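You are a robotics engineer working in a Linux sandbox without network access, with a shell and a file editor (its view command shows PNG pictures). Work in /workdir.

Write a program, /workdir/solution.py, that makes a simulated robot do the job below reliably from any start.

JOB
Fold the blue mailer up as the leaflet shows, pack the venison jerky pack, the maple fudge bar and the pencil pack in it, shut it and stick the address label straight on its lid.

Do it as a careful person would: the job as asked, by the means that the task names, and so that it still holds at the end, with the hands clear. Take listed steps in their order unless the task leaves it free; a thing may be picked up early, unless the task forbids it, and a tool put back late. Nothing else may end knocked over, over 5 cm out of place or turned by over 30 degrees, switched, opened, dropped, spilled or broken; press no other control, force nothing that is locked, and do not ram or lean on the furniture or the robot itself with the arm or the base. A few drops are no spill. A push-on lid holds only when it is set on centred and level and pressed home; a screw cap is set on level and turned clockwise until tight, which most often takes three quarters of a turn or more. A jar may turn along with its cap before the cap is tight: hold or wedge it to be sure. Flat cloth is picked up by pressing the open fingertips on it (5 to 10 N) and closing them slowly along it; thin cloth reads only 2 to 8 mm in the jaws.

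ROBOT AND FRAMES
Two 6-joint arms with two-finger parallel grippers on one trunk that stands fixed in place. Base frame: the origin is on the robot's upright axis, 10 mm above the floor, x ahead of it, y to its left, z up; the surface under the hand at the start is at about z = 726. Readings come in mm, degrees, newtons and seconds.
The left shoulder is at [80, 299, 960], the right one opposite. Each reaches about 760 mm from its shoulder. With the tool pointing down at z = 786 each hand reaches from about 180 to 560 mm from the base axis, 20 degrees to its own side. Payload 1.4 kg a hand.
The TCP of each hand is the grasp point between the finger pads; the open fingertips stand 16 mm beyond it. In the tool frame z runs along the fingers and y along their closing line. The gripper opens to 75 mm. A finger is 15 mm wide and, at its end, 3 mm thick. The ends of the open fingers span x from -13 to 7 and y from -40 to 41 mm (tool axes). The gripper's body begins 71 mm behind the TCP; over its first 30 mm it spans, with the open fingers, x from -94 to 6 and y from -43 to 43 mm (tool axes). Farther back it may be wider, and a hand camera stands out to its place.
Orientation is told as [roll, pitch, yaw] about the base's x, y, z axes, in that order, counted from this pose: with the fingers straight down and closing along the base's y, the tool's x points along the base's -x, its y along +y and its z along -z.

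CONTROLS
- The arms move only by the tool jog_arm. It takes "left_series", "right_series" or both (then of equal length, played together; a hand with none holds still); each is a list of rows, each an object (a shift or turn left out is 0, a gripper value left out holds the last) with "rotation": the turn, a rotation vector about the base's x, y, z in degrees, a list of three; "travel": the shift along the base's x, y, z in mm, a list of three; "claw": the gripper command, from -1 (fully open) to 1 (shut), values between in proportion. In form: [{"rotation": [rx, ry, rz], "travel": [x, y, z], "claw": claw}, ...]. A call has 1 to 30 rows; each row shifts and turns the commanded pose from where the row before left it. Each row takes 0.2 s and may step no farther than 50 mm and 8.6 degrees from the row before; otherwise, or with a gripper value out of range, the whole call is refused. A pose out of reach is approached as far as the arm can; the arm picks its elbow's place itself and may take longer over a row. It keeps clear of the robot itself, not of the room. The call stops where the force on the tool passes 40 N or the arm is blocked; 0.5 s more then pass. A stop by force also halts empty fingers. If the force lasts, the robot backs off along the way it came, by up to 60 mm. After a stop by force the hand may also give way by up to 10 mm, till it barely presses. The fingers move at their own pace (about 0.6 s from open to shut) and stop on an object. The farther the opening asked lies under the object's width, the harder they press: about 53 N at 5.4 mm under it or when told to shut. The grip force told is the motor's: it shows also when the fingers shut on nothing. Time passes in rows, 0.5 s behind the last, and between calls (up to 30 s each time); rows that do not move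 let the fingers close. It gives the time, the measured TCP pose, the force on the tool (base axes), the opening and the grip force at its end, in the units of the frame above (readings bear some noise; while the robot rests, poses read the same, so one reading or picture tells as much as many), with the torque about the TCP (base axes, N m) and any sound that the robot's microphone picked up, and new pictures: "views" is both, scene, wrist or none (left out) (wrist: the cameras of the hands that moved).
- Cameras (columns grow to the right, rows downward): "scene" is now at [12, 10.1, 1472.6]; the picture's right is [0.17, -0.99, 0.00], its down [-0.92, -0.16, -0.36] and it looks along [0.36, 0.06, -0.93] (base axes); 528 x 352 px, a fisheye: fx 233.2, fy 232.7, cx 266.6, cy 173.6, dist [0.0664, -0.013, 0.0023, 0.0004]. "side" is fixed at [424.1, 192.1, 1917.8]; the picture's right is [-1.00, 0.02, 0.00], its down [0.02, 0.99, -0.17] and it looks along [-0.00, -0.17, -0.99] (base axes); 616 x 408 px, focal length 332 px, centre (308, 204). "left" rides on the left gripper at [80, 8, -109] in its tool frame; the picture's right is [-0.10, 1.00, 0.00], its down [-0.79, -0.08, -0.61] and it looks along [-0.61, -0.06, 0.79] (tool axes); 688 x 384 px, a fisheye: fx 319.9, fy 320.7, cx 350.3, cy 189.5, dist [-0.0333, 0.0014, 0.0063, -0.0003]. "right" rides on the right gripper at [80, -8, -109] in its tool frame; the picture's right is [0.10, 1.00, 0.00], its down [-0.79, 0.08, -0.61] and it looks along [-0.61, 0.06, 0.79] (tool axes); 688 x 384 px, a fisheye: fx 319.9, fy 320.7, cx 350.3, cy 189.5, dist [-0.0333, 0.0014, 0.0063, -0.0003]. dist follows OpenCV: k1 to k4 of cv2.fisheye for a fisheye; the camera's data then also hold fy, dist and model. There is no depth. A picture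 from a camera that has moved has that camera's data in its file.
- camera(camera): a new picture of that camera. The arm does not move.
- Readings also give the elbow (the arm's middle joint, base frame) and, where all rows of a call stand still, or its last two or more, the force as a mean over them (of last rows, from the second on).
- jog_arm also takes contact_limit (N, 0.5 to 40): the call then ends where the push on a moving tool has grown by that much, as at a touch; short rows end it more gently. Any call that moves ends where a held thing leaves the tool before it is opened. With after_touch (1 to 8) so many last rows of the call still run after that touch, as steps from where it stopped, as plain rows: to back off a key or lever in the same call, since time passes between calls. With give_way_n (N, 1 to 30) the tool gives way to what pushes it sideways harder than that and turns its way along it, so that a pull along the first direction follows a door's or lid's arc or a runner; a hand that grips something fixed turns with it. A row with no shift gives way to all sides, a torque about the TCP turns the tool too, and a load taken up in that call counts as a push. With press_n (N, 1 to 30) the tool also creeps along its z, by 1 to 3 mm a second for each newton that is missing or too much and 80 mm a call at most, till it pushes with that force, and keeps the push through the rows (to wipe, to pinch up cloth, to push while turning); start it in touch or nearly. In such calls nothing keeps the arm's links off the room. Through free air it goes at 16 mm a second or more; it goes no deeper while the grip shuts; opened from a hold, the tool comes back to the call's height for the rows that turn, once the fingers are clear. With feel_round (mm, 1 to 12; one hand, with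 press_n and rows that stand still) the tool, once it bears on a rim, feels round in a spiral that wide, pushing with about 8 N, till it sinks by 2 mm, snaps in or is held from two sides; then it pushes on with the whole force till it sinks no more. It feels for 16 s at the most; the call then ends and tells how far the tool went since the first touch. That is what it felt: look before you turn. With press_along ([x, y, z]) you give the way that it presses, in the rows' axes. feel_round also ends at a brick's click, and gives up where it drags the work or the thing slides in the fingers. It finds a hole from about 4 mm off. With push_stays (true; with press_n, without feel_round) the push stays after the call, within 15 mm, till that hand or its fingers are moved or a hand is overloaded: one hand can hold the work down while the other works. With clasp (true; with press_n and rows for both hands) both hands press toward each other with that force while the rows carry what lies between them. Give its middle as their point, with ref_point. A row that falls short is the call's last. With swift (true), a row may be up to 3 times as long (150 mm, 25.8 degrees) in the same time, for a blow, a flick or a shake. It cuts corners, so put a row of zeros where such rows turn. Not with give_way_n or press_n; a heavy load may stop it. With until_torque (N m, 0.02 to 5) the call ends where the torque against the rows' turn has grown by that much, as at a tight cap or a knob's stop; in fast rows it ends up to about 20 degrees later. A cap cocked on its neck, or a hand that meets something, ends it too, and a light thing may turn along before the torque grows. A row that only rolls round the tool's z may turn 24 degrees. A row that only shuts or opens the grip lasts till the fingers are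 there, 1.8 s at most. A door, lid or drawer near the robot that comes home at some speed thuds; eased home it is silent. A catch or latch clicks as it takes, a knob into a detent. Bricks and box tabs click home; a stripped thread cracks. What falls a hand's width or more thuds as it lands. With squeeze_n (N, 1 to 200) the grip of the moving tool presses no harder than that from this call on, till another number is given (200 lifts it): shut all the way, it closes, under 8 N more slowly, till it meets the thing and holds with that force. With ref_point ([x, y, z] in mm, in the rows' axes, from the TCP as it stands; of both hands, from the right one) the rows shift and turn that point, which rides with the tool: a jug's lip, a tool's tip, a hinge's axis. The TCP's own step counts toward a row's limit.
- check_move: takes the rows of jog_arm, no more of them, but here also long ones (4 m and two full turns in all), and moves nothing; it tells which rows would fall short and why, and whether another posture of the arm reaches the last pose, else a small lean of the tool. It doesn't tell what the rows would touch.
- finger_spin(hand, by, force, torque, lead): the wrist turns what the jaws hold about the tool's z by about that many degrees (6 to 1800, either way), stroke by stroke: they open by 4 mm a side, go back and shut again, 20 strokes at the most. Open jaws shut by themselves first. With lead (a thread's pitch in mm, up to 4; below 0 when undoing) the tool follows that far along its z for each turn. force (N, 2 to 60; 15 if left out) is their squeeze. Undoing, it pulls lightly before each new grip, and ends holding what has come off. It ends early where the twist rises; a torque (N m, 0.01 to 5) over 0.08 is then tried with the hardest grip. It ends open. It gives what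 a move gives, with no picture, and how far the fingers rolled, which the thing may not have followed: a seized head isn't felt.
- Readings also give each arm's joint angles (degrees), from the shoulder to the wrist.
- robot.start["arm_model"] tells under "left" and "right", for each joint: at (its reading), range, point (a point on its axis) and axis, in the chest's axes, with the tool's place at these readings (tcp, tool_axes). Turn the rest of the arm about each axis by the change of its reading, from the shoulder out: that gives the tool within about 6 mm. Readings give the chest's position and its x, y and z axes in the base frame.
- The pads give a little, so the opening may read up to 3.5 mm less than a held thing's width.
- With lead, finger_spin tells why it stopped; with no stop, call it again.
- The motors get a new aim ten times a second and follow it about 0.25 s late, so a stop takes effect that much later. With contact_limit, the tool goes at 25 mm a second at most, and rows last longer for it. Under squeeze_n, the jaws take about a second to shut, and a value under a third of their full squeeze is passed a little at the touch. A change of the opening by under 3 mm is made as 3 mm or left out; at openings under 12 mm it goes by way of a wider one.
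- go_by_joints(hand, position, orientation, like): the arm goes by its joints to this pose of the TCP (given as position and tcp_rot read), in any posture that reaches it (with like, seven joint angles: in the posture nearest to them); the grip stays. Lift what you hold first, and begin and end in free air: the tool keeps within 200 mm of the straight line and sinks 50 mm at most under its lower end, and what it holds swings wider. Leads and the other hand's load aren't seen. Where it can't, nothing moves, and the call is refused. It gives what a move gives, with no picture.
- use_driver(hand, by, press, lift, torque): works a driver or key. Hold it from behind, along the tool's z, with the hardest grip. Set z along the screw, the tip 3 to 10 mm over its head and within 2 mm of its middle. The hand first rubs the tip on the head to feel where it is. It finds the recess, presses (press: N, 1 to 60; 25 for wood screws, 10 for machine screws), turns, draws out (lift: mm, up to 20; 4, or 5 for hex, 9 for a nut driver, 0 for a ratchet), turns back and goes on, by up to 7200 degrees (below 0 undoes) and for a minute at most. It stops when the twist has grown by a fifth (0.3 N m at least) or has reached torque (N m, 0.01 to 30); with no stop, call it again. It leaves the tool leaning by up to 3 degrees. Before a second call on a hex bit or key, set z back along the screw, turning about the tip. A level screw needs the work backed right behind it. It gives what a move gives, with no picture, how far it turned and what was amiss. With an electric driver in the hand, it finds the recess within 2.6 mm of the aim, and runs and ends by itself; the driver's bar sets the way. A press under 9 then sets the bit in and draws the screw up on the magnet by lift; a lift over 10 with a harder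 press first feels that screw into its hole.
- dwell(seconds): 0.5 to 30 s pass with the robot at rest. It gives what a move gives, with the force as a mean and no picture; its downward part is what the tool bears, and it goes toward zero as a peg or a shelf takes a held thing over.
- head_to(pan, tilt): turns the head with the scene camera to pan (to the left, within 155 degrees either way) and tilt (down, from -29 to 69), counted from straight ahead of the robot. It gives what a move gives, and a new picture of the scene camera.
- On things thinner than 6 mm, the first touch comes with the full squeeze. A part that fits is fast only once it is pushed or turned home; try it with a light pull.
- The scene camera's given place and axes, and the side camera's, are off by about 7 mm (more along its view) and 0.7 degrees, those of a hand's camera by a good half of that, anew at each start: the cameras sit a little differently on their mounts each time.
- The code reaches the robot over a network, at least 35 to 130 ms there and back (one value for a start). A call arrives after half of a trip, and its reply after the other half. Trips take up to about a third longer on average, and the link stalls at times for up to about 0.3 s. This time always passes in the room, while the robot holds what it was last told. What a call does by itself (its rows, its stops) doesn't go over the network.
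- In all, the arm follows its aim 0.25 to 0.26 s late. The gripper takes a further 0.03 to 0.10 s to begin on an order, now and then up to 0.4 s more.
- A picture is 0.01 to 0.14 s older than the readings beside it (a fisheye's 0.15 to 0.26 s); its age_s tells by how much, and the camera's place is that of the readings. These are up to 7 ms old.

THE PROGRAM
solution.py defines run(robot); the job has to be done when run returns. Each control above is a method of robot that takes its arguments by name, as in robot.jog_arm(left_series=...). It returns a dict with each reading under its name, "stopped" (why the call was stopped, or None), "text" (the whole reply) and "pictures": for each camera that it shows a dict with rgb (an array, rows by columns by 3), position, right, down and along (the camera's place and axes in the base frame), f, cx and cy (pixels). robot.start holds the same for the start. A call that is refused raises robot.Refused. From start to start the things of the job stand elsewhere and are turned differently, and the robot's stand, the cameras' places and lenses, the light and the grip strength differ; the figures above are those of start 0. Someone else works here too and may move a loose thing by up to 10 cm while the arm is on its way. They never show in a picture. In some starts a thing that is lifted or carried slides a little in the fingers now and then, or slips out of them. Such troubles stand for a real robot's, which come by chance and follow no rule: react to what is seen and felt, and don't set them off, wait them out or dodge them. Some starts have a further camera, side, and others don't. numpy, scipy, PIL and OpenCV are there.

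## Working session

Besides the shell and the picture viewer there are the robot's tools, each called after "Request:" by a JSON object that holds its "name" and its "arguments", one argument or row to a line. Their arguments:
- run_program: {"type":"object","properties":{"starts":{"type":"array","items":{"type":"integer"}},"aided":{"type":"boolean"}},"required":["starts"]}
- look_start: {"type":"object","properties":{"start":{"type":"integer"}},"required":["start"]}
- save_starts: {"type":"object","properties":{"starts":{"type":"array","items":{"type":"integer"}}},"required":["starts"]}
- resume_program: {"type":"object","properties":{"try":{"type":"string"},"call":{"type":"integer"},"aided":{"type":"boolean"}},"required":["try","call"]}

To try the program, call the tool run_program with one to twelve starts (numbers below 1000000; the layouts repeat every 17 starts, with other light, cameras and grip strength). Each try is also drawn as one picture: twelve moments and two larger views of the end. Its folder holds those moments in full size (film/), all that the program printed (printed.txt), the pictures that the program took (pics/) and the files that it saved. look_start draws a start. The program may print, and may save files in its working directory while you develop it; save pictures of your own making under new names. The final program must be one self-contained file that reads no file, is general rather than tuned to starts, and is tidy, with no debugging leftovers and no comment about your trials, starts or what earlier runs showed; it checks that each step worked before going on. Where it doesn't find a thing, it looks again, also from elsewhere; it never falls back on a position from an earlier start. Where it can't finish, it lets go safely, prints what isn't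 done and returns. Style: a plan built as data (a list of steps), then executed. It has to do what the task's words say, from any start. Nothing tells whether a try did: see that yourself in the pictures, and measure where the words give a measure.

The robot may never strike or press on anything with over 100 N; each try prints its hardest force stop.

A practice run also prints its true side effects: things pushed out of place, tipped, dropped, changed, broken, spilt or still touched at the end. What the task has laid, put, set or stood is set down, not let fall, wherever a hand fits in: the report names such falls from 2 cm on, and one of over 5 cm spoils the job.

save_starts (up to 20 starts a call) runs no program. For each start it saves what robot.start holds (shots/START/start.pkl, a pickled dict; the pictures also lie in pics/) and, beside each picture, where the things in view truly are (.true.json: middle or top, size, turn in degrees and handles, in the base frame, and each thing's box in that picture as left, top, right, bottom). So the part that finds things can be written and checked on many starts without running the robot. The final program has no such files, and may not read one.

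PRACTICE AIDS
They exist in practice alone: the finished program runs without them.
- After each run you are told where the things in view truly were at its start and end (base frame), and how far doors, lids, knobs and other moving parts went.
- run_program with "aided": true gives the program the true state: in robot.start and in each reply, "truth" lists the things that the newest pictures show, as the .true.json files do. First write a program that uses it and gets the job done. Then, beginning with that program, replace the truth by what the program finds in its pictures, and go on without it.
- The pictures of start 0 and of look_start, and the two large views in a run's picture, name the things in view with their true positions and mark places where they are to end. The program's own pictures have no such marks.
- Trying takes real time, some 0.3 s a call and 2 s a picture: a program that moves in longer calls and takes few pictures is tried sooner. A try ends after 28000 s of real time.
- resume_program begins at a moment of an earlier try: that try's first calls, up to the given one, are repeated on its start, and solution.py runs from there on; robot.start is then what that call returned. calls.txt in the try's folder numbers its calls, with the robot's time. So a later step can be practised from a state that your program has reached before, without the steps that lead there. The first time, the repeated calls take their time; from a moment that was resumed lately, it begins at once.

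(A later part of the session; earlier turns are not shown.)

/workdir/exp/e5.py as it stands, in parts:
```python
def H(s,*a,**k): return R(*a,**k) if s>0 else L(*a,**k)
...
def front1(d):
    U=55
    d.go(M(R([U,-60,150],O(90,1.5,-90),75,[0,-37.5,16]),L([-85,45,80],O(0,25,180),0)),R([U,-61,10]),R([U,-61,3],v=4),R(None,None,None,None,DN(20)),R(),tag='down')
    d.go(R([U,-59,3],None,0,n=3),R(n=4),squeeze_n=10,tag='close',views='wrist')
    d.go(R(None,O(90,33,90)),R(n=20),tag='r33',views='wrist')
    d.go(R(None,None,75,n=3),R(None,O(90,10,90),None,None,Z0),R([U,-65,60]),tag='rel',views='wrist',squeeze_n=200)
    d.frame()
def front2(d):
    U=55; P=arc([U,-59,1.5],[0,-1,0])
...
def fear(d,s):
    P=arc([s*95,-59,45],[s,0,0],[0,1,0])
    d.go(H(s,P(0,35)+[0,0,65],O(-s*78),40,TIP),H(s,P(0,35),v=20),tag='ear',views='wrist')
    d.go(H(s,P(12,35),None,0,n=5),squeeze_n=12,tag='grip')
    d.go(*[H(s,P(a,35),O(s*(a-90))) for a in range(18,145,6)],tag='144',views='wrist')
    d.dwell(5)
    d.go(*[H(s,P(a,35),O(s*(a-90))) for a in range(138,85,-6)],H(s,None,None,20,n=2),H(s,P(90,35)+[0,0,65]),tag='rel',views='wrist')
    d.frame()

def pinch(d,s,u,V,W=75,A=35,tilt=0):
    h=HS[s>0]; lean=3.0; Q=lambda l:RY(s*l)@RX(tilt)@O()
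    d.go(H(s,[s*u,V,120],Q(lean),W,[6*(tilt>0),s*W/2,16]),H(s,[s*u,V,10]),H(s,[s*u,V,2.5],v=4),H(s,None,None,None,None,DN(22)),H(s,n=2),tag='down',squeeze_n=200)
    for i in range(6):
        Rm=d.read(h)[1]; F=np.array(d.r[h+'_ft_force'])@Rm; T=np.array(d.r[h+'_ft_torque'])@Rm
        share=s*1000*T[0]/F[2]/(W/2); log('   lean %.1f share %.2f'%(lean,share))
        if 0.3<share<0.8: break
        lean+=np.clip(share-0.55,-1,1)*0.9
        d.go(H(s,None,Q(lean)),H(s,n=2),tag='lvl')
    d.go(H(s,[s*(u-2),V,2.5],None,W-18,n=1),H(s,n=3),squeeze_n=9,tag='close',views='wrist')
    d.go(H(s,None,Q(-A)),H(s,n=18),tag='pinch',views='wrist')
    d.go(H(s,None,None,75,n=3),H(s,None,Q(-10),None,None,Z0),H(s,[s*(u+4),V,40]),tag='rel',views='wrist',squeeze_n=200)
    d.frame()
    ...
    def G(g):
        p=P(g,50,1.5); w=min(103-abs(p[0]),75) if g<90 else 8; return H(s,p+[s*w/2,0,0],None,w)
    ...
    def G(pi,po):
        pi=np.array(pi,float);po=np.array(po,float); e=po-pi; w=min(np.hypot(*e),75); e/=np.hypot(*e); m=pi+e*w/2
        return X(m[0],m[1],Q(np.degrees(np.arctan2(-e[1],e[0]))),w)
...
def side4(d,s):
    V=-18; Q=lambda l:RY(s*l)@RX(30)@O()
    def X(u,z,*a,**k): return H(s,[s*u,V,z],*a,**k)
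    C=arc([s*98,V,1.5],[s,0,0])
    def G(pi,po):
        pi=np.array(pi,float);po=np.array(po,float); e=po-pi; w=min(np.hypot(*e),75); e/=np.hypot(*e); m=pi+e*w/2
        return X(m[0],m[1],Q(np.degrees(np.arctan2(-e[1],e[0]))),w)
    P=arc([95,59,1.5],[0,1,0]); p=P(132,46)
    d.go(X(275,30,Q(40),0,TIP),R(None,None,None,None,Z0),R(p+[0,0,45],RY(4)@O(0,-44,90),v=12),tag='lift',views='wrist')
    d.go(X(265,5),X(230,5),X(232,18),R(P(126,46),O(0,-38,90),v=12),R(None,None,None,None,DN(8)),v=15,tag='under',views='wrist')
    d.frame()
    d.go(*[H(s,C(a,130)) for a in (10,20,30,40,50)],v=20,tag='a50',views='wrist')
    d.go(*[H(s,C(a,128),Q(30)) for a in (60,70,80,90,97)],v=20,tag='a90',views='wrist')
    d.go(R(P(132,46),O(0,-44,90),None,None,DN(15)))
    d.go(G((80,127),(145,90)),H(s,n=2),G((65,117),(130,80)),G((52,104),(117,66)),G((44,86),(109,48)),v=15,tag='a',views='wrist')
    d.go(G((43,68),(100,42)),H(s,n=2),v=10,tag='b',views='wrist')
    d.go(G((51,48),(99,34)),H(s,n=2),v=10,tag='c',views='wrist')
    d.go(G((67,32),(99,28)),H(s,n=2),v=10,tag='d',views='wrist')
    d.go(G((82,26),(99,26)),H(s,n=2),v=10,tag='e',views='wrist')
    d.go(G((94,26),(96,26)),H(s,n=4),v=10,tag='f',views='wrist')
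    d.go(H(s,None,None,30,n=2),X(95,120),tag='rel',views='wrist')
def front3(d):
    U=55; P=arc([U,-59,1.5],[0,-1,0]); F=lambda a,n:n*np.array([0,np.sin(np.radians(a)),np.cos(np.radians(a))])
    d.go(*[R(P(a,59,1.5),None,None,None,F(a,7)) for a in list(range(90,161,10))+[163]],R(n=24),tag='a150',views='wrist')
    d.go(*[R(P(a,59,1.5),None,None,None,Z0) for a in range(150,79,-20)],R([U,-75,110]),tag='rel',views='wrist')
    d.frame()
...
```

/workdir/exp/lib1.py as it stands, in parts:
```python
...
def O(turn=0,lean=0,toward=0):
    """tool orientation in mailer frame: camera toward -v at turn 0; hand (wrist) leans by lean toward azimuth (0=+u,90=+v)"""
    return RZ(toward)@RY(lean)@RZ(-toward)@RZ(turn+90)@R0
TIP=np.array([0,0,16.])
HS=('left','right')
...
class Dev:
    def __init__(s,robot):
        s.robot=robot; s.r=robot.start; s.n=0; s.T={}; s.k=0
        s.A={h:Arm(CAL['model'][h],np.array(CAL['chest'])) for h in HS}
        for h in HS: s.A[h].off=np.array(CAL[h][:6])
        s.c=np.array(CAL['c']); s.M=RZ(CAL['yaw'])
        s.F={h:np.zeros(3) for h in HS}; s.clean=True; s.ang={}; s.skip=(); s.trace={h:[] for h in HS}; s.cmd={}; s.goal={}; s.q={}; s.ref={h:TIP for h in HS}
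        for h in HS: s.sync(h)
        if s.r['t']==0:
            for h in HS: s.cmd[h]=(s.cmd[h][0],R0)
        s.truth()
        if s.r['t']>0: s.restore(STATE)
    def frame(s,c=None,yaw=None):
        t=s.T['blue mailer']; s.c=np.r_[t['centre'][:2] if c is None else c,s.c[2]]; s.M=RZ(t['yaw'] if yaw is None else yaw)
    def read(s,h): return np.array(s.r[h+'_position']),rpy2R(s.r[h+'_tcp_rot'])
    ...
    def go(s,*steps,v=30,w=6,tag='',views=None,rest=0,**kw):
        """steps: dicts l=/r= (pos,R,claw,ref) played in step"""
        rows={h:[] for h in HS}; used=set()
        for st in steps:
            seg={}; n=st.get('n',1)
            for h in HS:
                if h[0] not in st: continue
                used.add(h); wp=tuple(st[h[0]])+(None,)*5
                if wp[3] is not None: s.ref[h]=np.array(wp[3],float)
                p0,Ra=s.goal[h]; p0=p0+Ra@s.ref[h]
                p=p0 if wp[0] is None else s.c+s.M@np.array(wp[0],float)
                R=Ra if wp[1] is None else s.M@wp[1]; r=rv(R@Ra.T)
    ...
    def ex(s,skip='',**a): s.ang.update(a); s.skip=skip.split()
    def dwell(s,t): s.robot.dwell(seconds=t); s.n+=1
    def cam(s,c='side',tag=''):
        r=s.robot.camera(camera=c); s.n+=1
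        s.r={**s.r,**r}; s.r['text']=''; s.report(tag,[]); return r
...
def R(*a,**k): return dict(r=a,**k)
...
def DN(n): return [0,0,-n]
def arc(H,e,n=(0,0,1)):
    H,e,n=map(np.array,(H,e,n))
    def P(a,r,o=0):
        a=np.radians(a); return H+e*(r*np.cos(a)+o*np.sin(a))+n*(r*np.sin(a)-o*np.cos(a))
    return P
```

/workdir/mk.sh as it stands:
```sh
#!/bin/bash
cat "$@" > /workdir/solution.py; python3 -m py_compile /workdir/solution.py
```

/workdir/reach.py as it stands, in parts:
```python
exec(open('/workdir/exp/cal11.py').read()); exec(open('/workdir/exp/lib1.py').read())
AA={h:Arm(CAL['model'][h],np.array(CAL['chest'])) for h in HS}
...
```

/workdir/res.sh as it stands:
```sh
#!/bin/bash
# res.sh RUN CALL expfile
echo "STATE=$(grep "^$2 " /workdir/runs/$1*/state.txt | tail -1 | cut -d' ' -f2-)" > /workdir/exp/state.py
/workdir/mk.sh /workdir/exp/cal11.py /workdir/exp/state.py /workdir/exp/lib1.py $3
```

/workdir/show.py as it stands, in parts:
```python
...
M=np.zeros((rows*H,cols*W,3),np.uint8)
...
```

```bash
cd /workdir && grep -vE "away|hold|lvl|lean" runs/035*/log.txt | cut -c1-150
```

```text
10 t44 a150 r at [53.  -6.3 24.6] err [-2.  -3.3  4.4] F [ 1.6 -0.8 12.3] g 75.0
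     fw=160 rfe=-73 lfe=-73
11 t46 rel r at [ 55.3 -75.7 108.8] err [ 0.3 -0.7 -1.2] F [ 0.7  0.7 -2.3] g 75.0
     fw=92 rfe=-40 lfe=-40
12 t47  l at [-34.6  24.4  27.2] err [ 0.4 -0.6 -2.8] F [-0.5  0.3 -2.7] g 0.0
15 t58 ear r at [130.9 -60.8  46.9] err [ 0.9 -1.8  1.9] F [ 1.4 -2.4  1.1] g 39.9
     rfe=-36 fw=86
16 t60 grip r at [129.1 -51.8  45.3] err [-0.1 -0.1  0.3] F [ 0.8 -1.2  0.6] g 18.9
17 t65 144 r at [ 67.3 -38.4  44.2] err [ 0.6  0.  -0.8] F [-3.3  2.4 -1.3] g 0.0
     blue m[362.0, -4.0, 727.0] y-89.0 t0
19 t74 rel r at [ 94.9 -23.6 109. ] err [-0.1  0.4 -1. ] F [-0.1  0.3 -2.4] g 20.1
22 t85 ear l at [-131.6  -59.9   46.6] err [-1.6 -0.9  1.6] F [0.1 0.3 1.6] g 39.9
23 t87 grip l at [-129.3  -51.1   45.2] err [-0.1  0.6  0.2] F [-1.  -0.6  1.3] g 16.2
24 t92 144 l at [-67.7 -38.4  44.9] err [-1.   0.1 -0.1] F [-1.  -1.7  0.4] g 0.0
26 t101 rel l at [-96.1 -24.  108.6] err [-1.1 -0.  -1.4] F [-1.5 -1.4 -1. ] g 20.1
     blue m[362.0, -3.0, 727.0] y-89.0 t0
29 t110 down r at [88.6 85.7  2.5] err [2.6 0.7 0. ] F [-3.2  1.4 23.4] g 69.6
32 t114 close r at [85.3 85.7  3.2] err [1.3 0.7 0.7] F [ 0.2  0.7 24.3] g 63.3
     blue m[362.0, -6.0, 727.0] y-89.0 t0
33 t120 pinch r at [86.8 83.7  2. ] err [ 2.8 -1.3 -0.5] F [ 2.9 -3.2 17.4] g 53.4
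     blue m[362.0, -4.0, 727.0] y-89.0 t0 rbe=39
34 t122 rel r at [90.8 85.2 38.7] err [ 0.8  0.2 -1.3] F [-1.4  2.1 -2.2] g 74.4
     blue m[361.0, -2.0, 727.0] y-89.0 t0 rbe=17
35 t124  r at [156.8  86.1  40.8] err [0.8 1.1 0.8] F [-0.6  1.2  0.4] g 59.4
37 t131 a90 r at [101.9  86.1  45.5] err [5.9 1.1 1.1] F [ 3.2 -5.1  0.2] g 59.7
     rbe=81
38 t138 150 r at [61.  85.1 25. ] err [3.2 0.1 2. ] F [ 3.1 -4.3  1.9] g 59.7
     rbe=145
39 t140 rel r at [111.4  86.1 108.6] err [ 1.4  1.1 -1.4] F [ 0.8 -1.1 -2.3] g 59.4
     rbe=84
     blue m[361.0, -3.0, 727.0] y-89.0 t0
42 t149 down l at [-87.7  86.1   3.3] err [-1.7  1.1  0.8] F [ 1.   0.1 24.9] g 70.2
46 t155 close l at [-85.1  85.3   3.3] err [-1.1  0.3  0.8] F [ 0.8  1.9 24.2] g 64.2
     blue m[362.0, -1.0, 727.0] y-89.0 t0
47 t160 pinch l at [-90.2  84.6   2.6] err [-6.2 -0.4  0.1] F [ 2.2  4.5 17.8] g 52.8
     lbe=42
48 t163 rel l at [-91.3  85.5  36.7] err [-1.3  0.5 -3.3] F [ 0.8  1.3 -2. ] g 75.0
     blue m[361.0, -3.0, 727.0] y-89.0 t0 lbe=19
49 t165  l at [-157.8   84.2   38.7] err [-1.8 -0.8 -1.3] F [ 0.8  1.9 -1.5] g 60.0
51 t172 a90 l at [-100.3   85.3   44.9] err [-4.3  0.3  0.5] F [-4.1 -5.5  0.7] g 60.0
     lbe=84
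52 t178 150 l at [-60.4  84.7  24. ] err [-2.7 -0.3  1. ] F [-2.9 -3.5  1.8] g 60.0
     lbe=149
53 t180 rel l at [-110.7   85.4  107.7] err [-0.7  0.4 -2.3] F [ 0.7 -0.  -1.4] g 60.0
     lbe=86
55 t187 grip l at [-93.9  94.   31.6] err [ 1.1 -0.2  0.5] F [-3.8 -6.3  1.8] g 2.1
     blue m[363.0, -5.0, 727.0] y-88.0 t0 lbe=91
56 t193 crank l at [-94.   51.6  46.3] err [ 1.   0.6 -0.5] F [-0.4 -0.6  4.2] g 2.1
     blue m[364.0, -5.0, 727.0] y-89.0 t0 lbe=90 bw=60
57 t196 grip r at [95.1 49.7 48.2] err [ 0.1 -1.3  1.4] F [ 2.3 -2.9  2.4] g 2.1
     rbe=90
58 t200 leave l at [-201.1    1.1  119.8] err [-1.1  1.1 -0.2] F [-1.2 -3.4 -0.8] g 30.0
59 t202 crank r at [90.7 29.3 38.6] err [-4.3  1.1  2.9] F [ 1.5 -1.7 20.1] g 2.1
     blue m[366.0, -5.0, 727.0] y-89.0 t0 bw=92
60 t206 lift l at [-277.2  -17.5   29.4] err [-2.2  0.5 -0.6] F [-0.3  0.1  2.2] g 0.0
60 t206 lift r at [97.5 25.4 78.4] err [ 2.5 -2.8 -2.2] F [ 2.8 -1.8 -0.2] g 2.1
     blue m[368.0, -5.0, 756.0] y-89.0 t17 bw=74 fw=89
61 t209 under l at [-234.1  -17.    14.7] err [-2.1  1.  -3.3] F [-2.1  0.5 -3.4] g 0.0
61 t209 under r at [96.9 32.5 40.6] err [1.9 0.6 1.9] F [ 2.1 -1.6  9.1] g 2.1
     blue m[370.0, -11.0, 727.0] y-89.0 t0 rbe=91 liw=5 lwt=6 rfe=-31 bw=87 low=8
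62 t211 a50 l at [-182.   -19.6   99.1] err [-0.5 -1.6 -2. ] F [-2.3 -0.7 -4. ] g 0.0
     blue m[372.0, -12.0, 727.0] y-89.0 t0 liw=9 lwt=10 low=44
63 t214 a90 l at [-87.3 -19.2 125.1] err [-4.9 -1.2 -3.5] F [-4.1 -3.2  2.1] g 0.0
     blue m[371.0, -12.0, 727.0] y-89.0 t0 liw=11 lwt=13 low=87
64 t214  r at [93.6 29.  38.7] err [-1.4  0.8  3. ] F [ 0.7 -4.9 18.8] g 2.1
     rbe=90 lwt=13 llw=-7 bw=92
65 t217 a l at [-77.4 -16.   67.8] err [-1.   2.   0.8] F [-2.5 -0.8  3.5] g 75.0
     blue m[371.0, -13.0, 727.0] y-89.0 t0 lwt=16 liw=74 lbe=90 lfe=-54
66 t219 b l at [-72.7 -13.9  56.6] err [-1.2  4.1  1.6] F [-3.2 -1.6  4. ] g 60.3
     liw=94 lwt=15 lfe=-56 fw=83
67 t220 c l at [-74.6 -15.1  42.8] err [0.4 2.9 1.8] F [-3.3 -2.5  3.7] g 48.9
     blue m[370.0, -14.0, 727.0] y-88.0 t0 rbe=91 liw=116 low=89 lwt=14
68 t222 d l at [-81.2 -14.9  31.6] err [1.8 3.1 1.6] F [-2.5 -2.6  2.7] g 33.3
     blue m[370.0, -15.0, 727.0] y-88.0 t0 liw=138 low=90 lwt=13 lfe=-62
69 t224 e l at [-88.4 -13.8  29.9] err [2.1 4.2 3.9] F [-0.  -0.4  2.7] g 16.8
    !! ['stopped in row 4 (left hand): the held thing left the tool; the commanded pose is now the measured one']
     blue m[371.0, -14.0, 727.0] y-88.0 t0 liw=128 lwt=41 lfe=-63
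70 t225 e l at [-88.5 -13.9  28.5] err [2.  4.1 2.5] F [0.2 0.6 3. ] g 16.8
     blue m[370.0, -15.0, 727.0] y-88.0 t0 liw=128 lwt=43
71 t227 f l at [-92.9 -13.   27.9] err [2.1 5.  1.9] F [-1.4 -1.   0.3] g 8.1
     blue m[371.0, -15.0, 727.0] y-88.0 t0 liw=124 lwt=55
72 t229 rel l at [-94.1 -19.  117.8] err [ 0.9 -1.  -2.2] F [-0.4  0.7 -2.6] g 30.3
     blue m[372.0, -11.0, 728.0] y-89.0 t1 rbe=90 liw=76 llw=-1 lwt=26 bw=91 low=51
```

```bash
cd /workdir && python3 - <<'E'
s=open('exp/e5.py').read()
s=s.replace("d.go(H(s,P(0,35)+[0,0,65],O(-s*78),40,TIP),H(s,P(0,35),v=20),tag='ear',views='wrist')\n    d.go(H(s,P(12,35),None,0,n=5)","d.go(H(s,P(0,35)+[0,-16,65],O(-s*78),75,TIP),H(s,P(0,35)+[0,-16,0],v=20),tag='ear',views='wrist')\n    d.go(H(s,P(12,35),None,0,n=5),H(s,n=4)")
s=s.replace("    front3(d)\n","    d.frame()\n")
open('exp/e5.py','w').write(s)
E
./res.sh 035 11 exp/e5.py; python3 dry.py 11 | grep -E "margin"
```

```text
(no output)
```

Request:
{"name": "resume_program", "arguments": {
  "try": "035_start11",
  "call": 11,
  "aided": true
}}

```text
start 11: the program ran to its end; ended at 206 s after 48 calls; force stops 1, the hardest at 41 N; side effects: camp box right back ear is still touched; camp box left inner is still touched; picture: runs/036_start11/film.png
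truly, at the start (base frame, mm): blue mailer middle [352.0, -4.0, 727.0], turned -89.0 degrees; venison jerky pack middle [437.0, 415.0, 738.0], turned -109.0 degrees; blue mailer inside top [356.0, -4.0, 729.0], turned -89.0 degrees; maple fudge bar middle [512.0, 386.0, 738.0], turned -111.0 degrees; pencil pack middle [586.0, 357.0, 738.0], turned -113.0 degrees; address label middle [381.0, -385.0, 801.0], turned -88.0 degrees; blue mailer front wall middle [256.0, -6.0, 727.0], turned to 0.0 degrees (shut 90.0, open 0.0); blue mailer right front ear middle [260.0, -127.0, 727.0], turned to -0.0 degrees (shut 90.0, open 0.0); blue mailer left front ear middle [255.0, 116.0, 727.0], turned to -0.0 degrees (shut 90.0, open 0.0); blue mailer right outer wall middle [354.0, -139.0, 727.0], turned to -0.0 degrees (shut 90.0, open 0.0); blue mailer left outer wall middle [349.0, 131.0, 727.0], turned to -0.0 degrees (shut 90.0, open 0.0); blue mailer right wall top middle [355.0, -179.0, 727.0], turned to 0.0 degrees (shut 90.0, open 0.0); blue mailer back wall middle [447.0, -2.0, 727.0], turned to -0.0 degrees (shut 90.0, open 0.0); blue mailer right back ear middle [448.0, -123.0, 727.0], turned to 0.0 degrees (shut 90.0, open 0.0); blue mailer left wall top middle [348.0, 171.0, 727.0], turned to 0.0 degrees (shut 90.0, open 0.0); blue mailer right inner wall middle [356.0, -218.0, 727.0], turned to 0.0 degrees (shut 90.0, open 0.0)
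truly, at the end (base frame, mm): blue mailer middle [373.0, -19.0, 751.0], turned -90.0 degrees; venison jerky pack middle [437.0, 415.0, 738.0], turned -109.0 degrees; blue mailer inside top [376.0, -19.0, 754.0], turned -90.0 degrees; maple fudge bar middle [512.0, 386.0, 738.0], turned -111.0 degrees; pencil pack middle [586.0, 357.0, 738.0], turned -113.0 degrees; address label middle [381.0, -385.0, 801.0], turned -88.0 degrees; blue mailer right back ear middle [401.0, -115.0, 803.0], turned to 90.1 degrees (shut 90.0, open 0.0); blue mailer left inner wall middle [371.0, 195.0, 760.0], turned to 1.3 degrees (shut 90.0, open 0.0); blue mailer right front ear middle [331.0, -118.0, 769.0], turned to 83.0 degrees (shut 90.0, open 0.0); blue mailer right outer wall middle [373.0, -154.0, 748.0], turned to 1.6 degrees (shut 90.0, open 0.0); blue mailer left wall top middle [372.0, 156.0, 756.0], turned to 1.3 degrees (shut 90.0, open 0.0); blue mailer right lid wing middle [424.0, -137.0, 899.0], turned to 0.1 degrees (shut 90.0, open 0.0); blue mailer back wall middle [427.0, -20.0, 808.0], turned to 71.4 degrees (shut 90.0, open 0.0); blue mailer right wall top middle [373.0, -194.0, 748.0], turned to 0.2 degrees (shut 90.0, open 0.0); blue mailer left outer wall middle [372.0, 116.0, 755.0], turned to 0.7 degrees (shut 90.0, open 0.0); blue mailer lid middle [423.0, -23.0, 902.0], turned to -0.0 degrees (shut 90.0, open 0.0)
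truly, parts that move: blue mailer front wall turns from 90 (shut) to 0 (open) degrees: 0 at the start, 0 to 159.8 on the way, 90.8 at the end; blue mailer right front ear turns from 90 (shut) to 0 (open) degrees: -0 at the start, -73 to 143.1 on the way, 83 at the end; blue mailer left front ear turns from 90 (shut) to 0 (open) degrees: -0 at the start, -73 to 143.1 on the way, 83.1 at the end; blue mailer right outer wall turns from 90 (shut) to 0 (open) degrees: -0 at the start, -0 to 3.4 on the way, 1.6 at the end; blue mailer left outer wall turns from 90 (shut) to 0 (open) degrees: -0 at the start, -0 to 0.8 on the way, 0.7 at the end; blue mailer right wall top turns from 90 (shut) to 0 (open) degrees: 0 at the start, 0 to 0.3 on the way, 0.2 at the end; blue mailer back wall turns from 90 (shut) to 0 (open) degrees: -0 at the start, -0 to 92.3 on the way, 71.4 at the end; blue mailer right back ear turns from 90 (shut) to 0 (open) degrees: 0 at the start, 0 to 144.9 on the way, 90.1 at the end
```

```bash
cd /workdir && grep -vE "away|hold|lvl|lean" runs/036*/log.txt | cut -c1-150 | sed -n '1,16p;/crank r/,$p'; head -14 runs/036*/calls.txt
```

```text
12 t47  l at [-34.4  24.1  27.1] err [ 0.6 -0.9 -2.9] F [-0.6 -0.6 -1.3] g 0.0
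15 t58 ear r at [130.6 -75.2  47. ] err [ 0.6 -0.2  2. ] F [-0.8  0.3  1. ] g 75.0
16 t61 grip r at [132.  -54.3  45.2] err [ 2.7 -2.6  0.2] F [ 1.3 -3.4  0. ] g 42.6
     rfe=-18 fw=95
17 t66 144 r at [ 67.9 -37.2  46.7] err [1.2 1.2 1.7] F [0.4 1.9 5.4] g 2.7
     blue m[362.0, -4.0, 727.0] y-88.0 t0 rfe=143 fw=93
19 t75 rel r at [ 95.7 -22.9 109.4] err [ 0.7  1.1 -0.6] F [-0.4  0.5 -1.3] g 20.4
     rfe=83 fw=91
22 t86 ear l at [-131.4  -75.5   45.9] err [-1.4 -0.5  0.9] F [-0.9  0.6  0.2] g 74.7
23 t88 grip l at [-132.   -56.    44.2] err [-2.7 -4.3 -0.8] F [-1.8 -2.9  1.2] g 42.3
     lfe=-18 fw=92
24 t93 144 l at [-67.8 -37.8  45.2] err [-1.1  0.6  0.2] F [-1.6  0.7  5.3] g 3.0
     lfe=143
26 t102 rel l at [-95.5 -23.8 109. ] err [-0.5  0.2 -1. ] F [ 0.5  1.2 -2.7] g 19.5
     lfe=83 fw=91
29 t112 down r at [88.4 87.3  3.1] err [2.4 2.3 0.6] F [-0.2 -0.8 24. ] g 69.6
56 t201 crank r at [92.5 32.5 38.6] err [-2.5  4.3  2.9] F [ 1.4 -4.1 19.1] g 2.1
     blue m[365.0, -9.0, 728.0] y-89.0 t0 row=1 bw=92
57 t204 lift l at [-276.   -17.7   29.2] err [-1.   0.3 -0.8] F [-0.4  0.1  2.1] g 0.0
57 t204 lift r at [98.2 28.8 79.3] err [ 3.2  0.6 -1.4] F [-2.1  1.2 -2.4] g 2.1
     blue m[370.0, -8.0, 754.0] y-90.0 t21 rbe=89 row=3 bw=71
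58 t206 under l at [-238.6  -17.5    5.4] err [ -6.6   0.5 -12.6] F [-1.3 -0.7  1.7] g 0.0
58 t206 under r at [103.4  32.5  81.7] err [ 8.4  0.5 43. ] F [ 0.4  0.5 -0.7] g 2.1
    !! ['stopped in row 6 (left hand): the force on the tool passed its limit at 41 N (the readings are from after the stop); the commanded pose is no
     blue m[373.0, -19.0, 751.0] y-90.0 t21 rbe=90 liw=1 row=2 lwt=1 low=1
    !! ['']
1 6.4 s jog_arm
2 12.3 s jog_arm
3 19.1 s jog_arm
4 24.9 s jog_arm
5 27.4 s jog_arm
6 29.2 s jog_arm
7 32.4 s jog_arm
8 36.0 s jog_arm
9 42.7 s jog_arm
10 43.8 s jog_arm
11 45.6 s jog_arm
12 47.2 s jog_arm
13 50.6 s jog_arm
14 57.2 s jog_arm
```

```bash
cd /workdir && sed -i 's/X(265,5),X(230,5),X(232,18)/X(265,12),X(228,11),X(229,18)/' exp/e5.py && ./res.sh 036 57 exp/e5.py
```

```text
(no output)
```

Request:
{"name": "resume_program", "arguments": {
  "try": "036_start11",
  "call": 57,
  "aided": true
}}

```text
start 11: the program ran to its end; ended at 206 s after 2 calls; force stops 1, the hardest at 74 N; side effects: camp box right back ear is still touched; camp box left inner is still touched; picture: runs/037_start11/film.png
truly, at the start (base frame, mm): blue mailer middle [352.0, -4.0, 727.0], turned -89.0 degrees; venison jerky pack middle [437.0, 415.0, 738.0], turned -109.0 degrees; blue mailer inside top [356.0, -4.0, 729.0], turned -89.0 degrees; maple fudge bar middle [512.0, 386.0, 738.0], turned -111.0 degrees; pencil pack middle [586.0, 357.0, 738.0], turned -113.0 degrees; address label middle [381.0, -385.0, 801.0], turned -88.0 degrees; blue mailer front wall middle [256.0, -6.0, 727.0], turned to 0.0 degrees (shut 90.0, open 0.0); blue mailer right front ear middle [260.0, -127.0, 727.0], turned to -0.0 degrees (shut 90.0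, open 0.0); blue mailer left front ear middle [255.0, 116.0, 727.0], turned to -0.0 degrees (shut 90.0, open 0.0); blue mailer right outer wall middle [354.0, -139.0, 727.0], turned to -0.0 degrees (shut 90.0, open 0.0); blue mailer left outer wall middle [349.0, 131.0, 727.0], turned to -0.0 degrees (shut 90.0, open 0.0); blue mailer right wall top middle [355.0, -179.0, 727.0], turned to 0.0 degrees (shut 90.0, open 0.0); blue mailer back wall middle [447.0, -2.0, 727.0], turned to -0.0 degrees (shut 90.0, open 0.0); blue mailer right back ear middle [448.0, -123.0, 727.0], turned to 0.0 degrees (shut 90.0, open 0.0); blue mailer left wall top middle [348.0, 171.0, 727.0], turned to 0.0 degrees (shut 90.0, open 0.0); blue mailer right inner wall middle [356.0, -218.0, 727.0], turned to 0.0 degrees (shut 90.0, open 0.0)
truly, at the end (base frame, mm): blue mailer middle [380.0, -77.0, 751.0], turned -94.0 degrees; venison jerky pack middle [437.0, 415.0, 738.0], turned -109.0 degrees; blue mailer inside top [383.0, -77.0, 753.0], turned -94.0 degrees; maple fudge bar middle [512.0, 386.0, 738.0], turned -111.0 degrees; pencil pack middle [586.0, 357.0, 738.0], turned -113.0 degrees; address label middle [379.0, -390.0, 800.0], turned -86.0 degrees; blue mailer right back ear middle [403.0, -165.0, 806.0], turned to 92.1 degrees (shut 90.0, open 0.0); blue mailer right front ear middle [337.0, -166.0, 798.0], turned to 83.0 degrees (shut 90.0, open 0.0); blue mailer left inner wall middle [392.0, 135.0, 735.0], turned to 0.8 degrees (shut 90.0, open 0.0); blue mailer right outer wall middle [371.0, -210.0, 774.0], turned to -0.1 degrees (shut 90.0, open 0.0); blue mailer left wall top middle [390.0, 96.0, 734.0], turned to 0.7 degrees (shut 90.0, open 0.0); blue mailer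 right lid wing middle [422.0, -170.0, 905.0], turned to 0.1 degrees (shut 90.0, open 0.0); blue mailer right wall top middle [368.0, -249.0, 781.0], turned to -0.0 degrees (shut 90.0, open 0.0); blue mailer back wall middle [436.0, -74.0, 794.0], turned to 87.5 degrees (shut 90.0, open 0.0); blue mailer front wall middle [318.0, -68.0, 780.0], turned to 90.8 degrees (shut 90.0, open 0.0); blue mailer left outer wall middle [388.0, 56.0, 734.0], turned to 9.9 degrees (shut 90.0, open 0.0)
truly, parts that move: blue mailer front wall turns from 90 (shut) to 0 (open) degrees: 0 at the start, 0 to 159.8 on the way, 90.8 at the end; blue mailer right front ear turns from 90 (shut) to 0 (open) degrees: -0 at the start, -73 to 143.1 on the way, 83 at the end; blue mailer left front ear turns from 90 (shut) to 0 (open) degrees: -0 at the start, -73 to 143.1 on the way, 83.1 at the end; blue mailer right outer wall turns from 90 (shut) to 0 (open) degrees: -0 at the start, -0.1 to 3.4 on the way, -0.1 at the end; blue mailer left outer wall turns from 90 (shut) to 0 (open) degrees: -0 at the start, -0 to 9.9 on the way, 9.9 at the end; blue mailer right wall top turns from 90 (shut) to 0 (open) degrees: 0 at the start, 0 to 0.3 on the way, -0 at the end; blue mailer back wall turns from 90 (shut) to 0 (open) degrees: -0 at the start, -0 to 92.3 on the way, 87.5 at the end; blue mailer right back ear turns from 90 (shut) to 0 (open) degrees: 0 at the start, 0 to 144.9 on the way, 92.1 at the end
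```

```bash
cd /workdir && cat runs/037*/log.txt | cut -c1-150
```

```text
58 t206  l at [-185.8   -1.8    4.1] err [-150.8  -26.8  -25.9] F [-2.7 -2.4  6.4] g 0.0
    !! ['stopped in row 8 (left hand): the force on the tool passed its limit at 74 N (the readings are from after the stop); the commanded pose is no
     addres[379.0, -390.0, 800.0] y-86.0 t0 blue m[380.0, -77.0, 751.0] y-94.0 t12 rbe=92 liw=1 row=-0 lwt=1 bw=88 fw=91 low=10
    !! ['']
```

```bash
cd /workdir && python3 - <<'E'
s=open('exp/lib1.py').read()
s=s.replace("""        rows={h:[] for h in HS}; used=set()
""","""        if s.until:
            if tag!=s.until[0]: return
            s.until.pop(0)
            if s.until: return
        rows={h:[] for h in HS}; used=set()
""")
s=s.replace("s.robot=robot; s.r=robot.start;","s.until=UNTIL.split() if robot.start['t']>0 else []; s.robot=robot; s.r=robot.start;")
s=s.replace("        t=s.T['blue mailer']; s.c","        if s.until: return\n        t=s.T['blue mailer']; s.c")
s=s.replace("def dwell(s,t): s.robot","def dwell(s,t):\n        if not s.until: s.robot")
s=s.replace("        r=s.robot.camera(camera=c)","        if s.until: return\n        r=s.robot.camera(camera=c)")
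open('exp/lib1.py','w').write(s)
s=open('exp/e5.py').read()
s=s.replace("    if d.T[","    if not d.until and d.T[").replace("    for i in range(6):\n","    for i in range(0 if d.until else 6):\n")
open('exp/e5.py','w').write(s)
E
cat > res.sh <<'E'
#!/bin/bash
# res.sh RUN CALL expfile "tags to skip to"
echo "STATE=$(grep "^$2 " /workdir/runs/$1*/state.txt | tail -1 | cut -d' ' -f2-); UNTIL='$4'" > /workdir/exp/state.py
/workdir/mk.sh /workdir/exp/cal11.py /workdir/exp/state.py /workdir/exp/lib1.py $3
E
./res.sh 036 57 exp/e5.py under; python3 dry.py 11
```

```text
58 under l body 8 [98, 22, -140]
59 a50 l body 9 [98, 22, -140]
```

Request:
{"name": "resume_program", "arguments": {
  "try": "036_start11",
  "call": 57,
  "aided": true
}}

```text
start 11: the program ran to its end; ended at 227 s after 12 calls; force stops 0; side effects: camp box right back ear is still touched; picture: runs/038_start11/film.png
truly, at the start (base frame, mm): blue mailer middle [352.0, -4.0, 727.0], turned -89.0 degrees; venison jerky pack middle [437.0, 415.0, 738.0], turned -109.0 degrees; blue mailer inside top [356.0, -4.0, 729.0], turned -89.0 degrees; maple fudge bar middle [512.0, 386.0, 738.0], turned -111.0 degrees; pencil pack middle [586.0, 357.0, 738.0], turned -113.0 degrees; address label middle [381.0, -385.0, 801.0], turned -88.0 degrees; blue mailer front wall middle [256.0, -6.0, 727.0], turned to 0.0 degrees (shut 90.0, open 0.0); blue mailer right front ear middle [260.0, -127.0, 727.0], turned to -0.0 degrees (shut 90.0, open 0.0); blue mailer left front ear middle [255.0, 116.0, 727.0], turned to -0.0 degrees (shut 90.0, open 0.0); blue mailer right outer wall middle [354.0, -139.0, 727.0], turned to -0.0 degrees (shut 90.0, open 0.0); blue mailer left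 outer wall middle [349.0, 131.0, 727.0], turned to -0.0 degrees (shut 90.0, open 0.0); blue mailer right wall top middle [355.0, -179.0, 727.0], turned to 0.0 degrees (shut 90.0, open 0.0); blue mailer back wall middle [447.0, -2.0, 727.0], turned to -0.0 degrees (shut 90.0, open 0.0); blue mailer right back ear middle [448.0, -123.0, 727.0], turned to 0.0 degrees (shut 90.0, open 0.0); blue mailer left wall top middle [348.0, 171.0, 727.0], turned to 0.0 degrees (shut 90.0, open 0.0); blue mailer right inner wall middle [356.0, -218.0, 727.0], turned to 0.0 degrees (shut 90.0, open 0.0)
truly, at the end (base frame, mm): blue mailer middle [374.0, -20.0, 728.0], turned -90.0 degrees; venison jerky pack middle [437.0, 415.0, 738.0], turned -109.0 degrees; blue mailer inside top [378.0, -20.0, 730.0], turned -90.0 degrees; maple fudge bar middle [512.0, 386.0, 738.0], turned -111.0 degrees; pencil pack middle [586.0, 357.0, 738.0], turned -113.0 degrees; address label middle [381.0, -385.0, 801.0], turned -88.0 degrees; blue mailer right back ear middle [406.0, -116.0, 762.0], turned to 89.7 degrees (shut 90.0, open 0.0); blue mailer right front ear middle [340.0, -119.0, 763.0], turned to 83.0 degrees (shut 90.0, open 0.0); blue mailer left inner wall middle [374.0, 93.0, 812.0], turned to 71.5 degrees (shut 90.0, open 0.0); blue mailer right outer wall middle [375.0, -155.0, 727.0], turned to 0.8 degrees (shut 90.0, open 0.0); blue mailer left lid wing middle [432.0, 92.0, 860.0], turned to -1.4 degrees (shut 90.0, open 0.0); blue mailer left wall top middle [374.0, 124.0, 791.0], turned to 26.5 degrees (shut 90.0, open 0.0); blue mailer left front ear middle [340.0, 76.0, 766.0], turned to 85.0 degrees (shut 90.0, open 0.0); blue mailer right wall top middle [375.0,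 -195.0, 727.0], turned to 0.2 degrees (shut 90.0, open 0.0); blue mailer right lid wing middle [432.0, -136.0, 857.0], turned to 0.1 degrees (shut 90.0, open 0.0); blue mailer back wall middle [432.0, -21.0, 765.0], turned to 91.1 degrees (shut 90.0, open 0.0)
truly, parts that move: blue mailer front wall turns from 90 (shut) to 0 (open) degrees: 0 at the start, 0 to 90.8 on the way, 87.6 at the end; blue mailer right front ear turns from 90 (shut) to 0 (open) degrees: -0 at the start, -0 to 83 on the way, 83 at the end; blue mailer left front ear turns from 90 (shut) to 0 (open) degrees: -0 at the start, -0 to 90 on the way, 85 at the end; blue mailer right outer wall turns from 90 (shut) to 0 (open) degrees: -0 at the start, -0 to 3.4 on the way, 0.8 at the end; blue mailer left outer wall turns from 90 (shut) to 0 (open) degrees: -0 at the start, -0 to 90.4 on the way, 90.4 at the end; blue mailer right wall top turns from 90 (shut) to 0 (open) degrees: 0 at the start, 0 to 0.2 on the way, 0.2 at the end; blue mailer back wall turns from 90 (shut) to 0 (open) degrees: -0 at the start, -0 to 92.2 on the way, 91.1 at the end; blue mailer right back ear turns from 90 (shut) to 0 (open) degrees: 0 at the start, 0 to 91.7 on the way, 89.7 at the end
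```

```bash
cd /workdir && cat runs/038*/log.txt | cut -c1-150
```

```text
58 t207 under l at [-233.3  -17.1   14. ] err [-4.3  0.9 -4. ] F [-3.6 -0.2 -2. ] g 0.0
58 t207 under r at [102.7  37.4  40.8] err [7.7 5.5 2.1] F [3.6 0.7 6.1] g 2.1
     blue m[373.0, -21.0, 727.0] y-90.0 t0 rbe=92 liw=6 row=0 lwt=6 bw=87 fw=91 low=4
59 t209 a50 l at [-183.7  -18.    97.8] err [-2.1  0.  -3.2] F [-1.3 -0.1 -2.6] g 0.0
     blue m[375.0, -21.0, 727.0] y-91.0 t0 rbe=91 liw=11 lwt=15 low=40 lfe=84
60 t212 a90 l at [-85.1 -18.9 127.6] err [-2.7 -0.9 -0.9] F [-3.6 -2.2  0.9] g 0.0
     blue m[375.0, -20.0, 727.0] y-91.0 t0 liw=9 lwt=13 lfe=90
61 t213  r at [93.2 31.3 38.8] err [-1.8  3.1  3.1] F [-0.4 -5.  20.9] g 2.1
     blue m[375.0, -20.0, 728.0] y-91.0 t0 rbe=88 llw=-9 bw=92
62 t216 a l at [-77.3 -15.5  67.8] err [-0.9  2.5  0.7] F [-3.2 -1.7  3. ] g 75.0
     blue m[375.0, -20.0, 727.0] y-91.0 t0 lwt=20 liw=69 low=90 lbe=90
63 t218 b l at [-73.1 -13.9  55.9] err [-1.6  4.1  0.9] F [-2.4 -2.9  2. ] g 62.7
     blue m[375.0, -21.0, 727.0] y-91.0 t0 liw=90 lwt=18 fw=88
64 t219 c l at [-76.1 -13.8  43.8] err [-1.1  4.2  2.8] F [-2.1 -1.5  4.1] g 49.8
     blue m[375.0, -22.0, 727.0] y-91.0 t0 rbe=89 liw=109 lwt=19
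65 t220 d l at [-82.9 -13.9  32.3] err [0.1 4.1 2.3] F [-1.4  0.5  3.5] g 32.1
     blue m[374.0, -22.0, 727.0] y-90.0 t0 liw=133
66 t222 e l at [-90.4 -12.9  28.4] err [0.1 5.1 2.4] F [-1.7 -0.3  0.5] g 17.4
    !! ['stopped in row 4 (left hand): the held thing left the tool; the commanded pose is now the measured one']
     blue m[375.0, -23.0, 728.0] y-90.0 t0 liw=125 lwt=45
67 t223 e l at [-90.1 -13.9  27.2] err [0.4 4.1 1.2] F [1.6 1.6 1.5] g 17.4
     blue m[375.0, -22.0, 727.0] y-90.0 t0
68 t225 f l at [-94.  -14.7  26.5] err [1.  3.3 0.5] F [-0.8  1.   0.3] g 8.7
     blue m[374.0, -23.0, 727.0] y-90.0 t0 liw=122 lwt=57
69 t227 rel l at [-94.1 -19.9 117.4] err [ 0.9 -1.9 -2.6] F [-0.6  0.1 -1.7] g 29.7
     blue m[374.0, -20.0, 728.0] y-90.0 t1 liw=72 llw=-1 lwt=26 lfe=85 bw=91
```

```bash
cd /workdir && python3 - <<'E'
s=open('exp/e5.py').read()
i=s.index("    d.go(R(P(132,46),O(0,-44,90),None,None,DN(15)))"); j=s.index("    d.go(G((43,68)")
s=s[:i]+'''    T=arc([s*98,V,74.5],[0,0,1],[-s,0,0])
    d.go(H(s,T(30,52)),H(s,n=8),v=3,tag='t30',views='wrist')
    d.go(H(s,T(45,52)),H(s,n=8),v=3,tag='t45',views='wrist')
    d.go(H(s,T(60,52)),H(s,T(75,52)),H(s,n=8),v=5,tag='t75',views='wrist')
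    d.go(R(P(131,46),O(0,-43,90),None,None,DN(12)))
    d.go(G((46,86),(111,48)),H(s,n=2),G((44,72),(104,42)),H(s,n=15),v=15,tag='a',views='wrist')
'''+s[j:]
open('exp/e5.py','w').write(s)
E
./res.sh 038 60 exp/e5.py t30; python3 dry.py 11
```

```text
(no output)
```

Request:
{"name": "resume_program", "arguments": {
  "try": "038_start11",
  "call": 60,
  "aided": true
}}

```text
start 11: the program ran to its end; ended at 236 s after 11 calls; force stops 0; side effects: camp box right back ear is still touched; picture: runs/039_start11/film.png
truly, at the start (base frame, mm): blue mailer middle [352.0, -4.0, 727.0], turned -89.0 degrees; venison jerky pack middle [437.0, 415.0, 738.0], turned -109.0 degrees; blue mailer inside top [356.0, -4.0, 729.0], turned -89.0 degrees; maple fudge bar middle [512.0, 386.0, 738.0], turned -111.0 degrees; pencil pack middle [586.0, 357.0, 738.0], turned -113.0 degrees; address label middle [381.0, -385.0, 801.0], turned -88.0 degrees; blue mailer front wall middle [256.0, -6.0, 727.0], turned to 0.0 degrees (shut 90.0, open 0.0); blue mailer right front ear middle [260.0, -127.0, 727.0], turned to -0.0 degrees (shut 90.0, open 0.0); blue mailer left front ear middle [255.0, 116.0, 727.0], turned to -0.0 degrees (shut 90.0, open 0.0); blue mailer right outer wall middle [354.0, -139.0, 727.0], turned to -0.0 degrees (shut 90.0, open 0.0); blue mailer left outer wall middle [349.0, 131.0, 727.0], turned to -0.0 degrees (shut 90.0, open 0.0); blue mailer right wall top middle [355.0, -179.0, 727.0], turned to 0.0 degrees (shut 90.0, open 0.0); blue mailer back wall middle [447.0, -2.0, 727.0], turned to -0.0 degrees (shut 90.0, open 0.0); blue mailer right back ear middle [448.0, -123.0, 727.0], turned to 0.0 degrees (shut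 90.0, open 0.0); blue mailer left wall top middle [348.0, 171.0, 727.0], turned to 0.0 degrees (shut 90.0, open 0.0); blue mailer right inner wall middle [356.0, -218.0, 727.0], turned to 0.0 degrees (shut 90.0, open 0.0)
truly, at the end (base frame, mm): blue mailer middle [385.0, -10.0, 728.0], turned -97.0 degrees; venison jerky pack middle [437.0, 415.0, 738.0], turned -109.0 degrees; blue mailer inside top [389.0, -11.0, 730.0], turned -97.0 degrees; maple fudge bar middle [512.0, 386.0, 738.0], turned -111.0 degrees; pencil pack middle [586.0, 357.0, 738.0], turned -113.0 degrees; address label middle [381.0, -385.0, 801.0], turned -88.0 degrees; blue mailer right back ear middle [405.0, -113.0, 762.0], turned to 81.2 degrees (shut 90.0, open 0.0); blue mailer right front ear middle [339.0, -104.0, 763.0], turned to 82.9 degrees (shut 90.0, open 0.0); blue mailer right outer wall middle [369.0, -144.0, 727.0], turned to 0.8 degrees (shut 90.0, open 0.0); blue mailer left inner wall middle [399.0, 101.0, 815.0], turned to 32.8 degrees (shut 90.0, open 0.0); blue mailer right wall top middle [364.0, -184.0, 727.0], turned to 0.2 degrees (shut 90.0, open 0.0); blue mailer right lid wing middle [428.0, -132.0, 857.0], turned to 0.1 degrees (shut 90.0, open 0.0); blue mailer left front ear middle [363.0, 90.0, 766.0], turned to 84.9 degrees (shut 90.0, open 0.0); blue mailer left wall top middle [403.0, 131.0, 791.0], turned to 57.9 degrees (shut 90.0, open 0.0); blue mailer back wall middle [443.0, -18.0, 765.0], turned to 91.0 degrees (shut 90.0, open 0.0); blue mailer left lid wing middle [456.0, 94.0, 860.0], turned to -0.9 degrees (shut 90.0, open 0.0)
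truly, parts that move: blue mailer front wall turns from 90 (shut) to 0 (open) degrees: 0 at the start, 0 to 90.8 on the way, 87.6 at the end; blue mailer right front ear turns from 90 (shut) to 0 (open) degrees: -0 at the start, -0 to 83 on the way, 82.9 at the end; blue mailer left front ear turns from 90 (shut) to 0 (open) degrees: -0 at the start, -0 to 90 on the way, 84.9 at the end; blue mailer right outer wall turns from 90 (shut) to 0 (open) degrees: -0 at the start, -0 to 3.4 on the way, 0.8 at the end; blue mailer left outer wall turns from 90 (shut) to 0 (open) degrees: -0 at the start, -0 to 90.3 on the way, 89.2 at the end; blue mailer right wall top turns from 90 (shut) to 0 (open) degrees: 0 at the start, 0 to 0.2 on the way, 0.2 at the end; blue mailer back wall turns from 90 (shut) to 0 (open) degrees: -0 at the start, -0 to 91 on the way, 91 at the end; blue mailer right back ear turns from 90 (shut) to 0 (open) degrees: 0 at the start, 0 to 91.7 on the way, 81.2 at the end
```

```bash
cd /workdir && cat runs/039*/log.txt | cut -c1-150
```

```text
61 t215 t30 l at [-73.  -18.8 118.7] err [-1.  -0.8 -0.8] F [-3.  -2.7  3.3] g 0.0
     liw=16 lwt=23 low=90
62 t218 t45 l at [-63.6 -18.9 109.9] err [-2.4 -0.9 -1.3] F [-3.8 -3.1  2.9] g 0.0
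     lwt=37
63 t222 t75 l at [-49.9 -17.9  87.6] err [-2.1  0.1 -0.4] F [-2.9 -0.6  3.7] g 0.0
     lwt=67 fw=88 lbe=90
64 t222  r at [93.2 31.8 39.2] err [-1.8  2.9  3. ] F [-1.  -3.8 15.4] g 2.1
     rbe=88
65 t227 a l at [-53.2  -8.7  76.1] err [20.8  9.3 19.1] F [-0.1 -4.  10.9] g 66.3
     blue m[378.0, -17.0, 727.0] y-93.0 t0 rbe=86 liw=38 lwt=97 lfe=89 low=89
66 t228 b l at [-52.7  -7.3  71.2] err [18.8 10.7 16.2] F [-0.4 -3.5 11.2] g 61.8
     liw=40
67 t230 c l at [-53.1  -5.3  56.6] err [21.9 12.7 15.6] F [ 1.  -2.9 10.5] g 49.2
     liw=46 lwt=98
68 t231 d l at [-60.5  -6.   41.6] err [22.5 12.  11.6] F [ 2.4 -2.2  8.7] g 31.5
     liw=53
69 t233 e l at [-71.7  -7.5  32.9] err [18.8 10.5  6.9] F [ 1.4 -2.3  6.7] g 16.2
     liw=62
70 t234 f l at [-78.   -9.7  30.8] err [17.   8.3  4.8] F [6.7 1.5 3.2] g 2.1
71 t236 rel l at [-92.7 -18.6 118.5] err [ 2.3 -0.6 -1.5] F [-0.6 -0.4 -2.7] g 30.0
     blue m[385.0, -10.0, 728.0] y-97.0 t1 rbe=81 row=1 liw=33 lfe=85 lwt=58 bw=91 llw=-1
```

```bash
cd /workdir && python3 show.py 039 3 0.7 63:l 65:l 69:l; python3 - <<'E'
s=open('exp/e5.py').read()
i=s.index("    d.go(H(s,T(45,52))"); j=s.index("    d.go(G((43,68)")
s=s[:i]+'''    def GT(a,r=52): p=T(a,r); p=np.array([s*p[0],p[2]]); return G(p,p+[65,-37.5])
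    d.go(M(GT(30),n=4),H(s,n=2))
    d.go(GT(45),H(s,n=8),v=3,tag='t45',views='wrist')
    d.go(GT(60),GT(75),H(s,n=8),v=5,tag='t75',views='wrist')
    d.go(R(P(131,46),O(0,-43,90),None,None,DN(12)))
    d.go(G((44,72),(104,42)),H(s,n=15),v=15,tag='a',views='wrist')
'''+s[j:]
open('exp/e5.py','w').write(s)
E
sed -i "s/d.go(M(GT(30),n=4),H(s,n=2))/d.go(M(GT(30),n=4),H(s,n=2),tag='open')/" exp/e5.py; ./res.sh 039 61 exp/e5.py open; python3 dry.py 11
```

```text
(no output)
```

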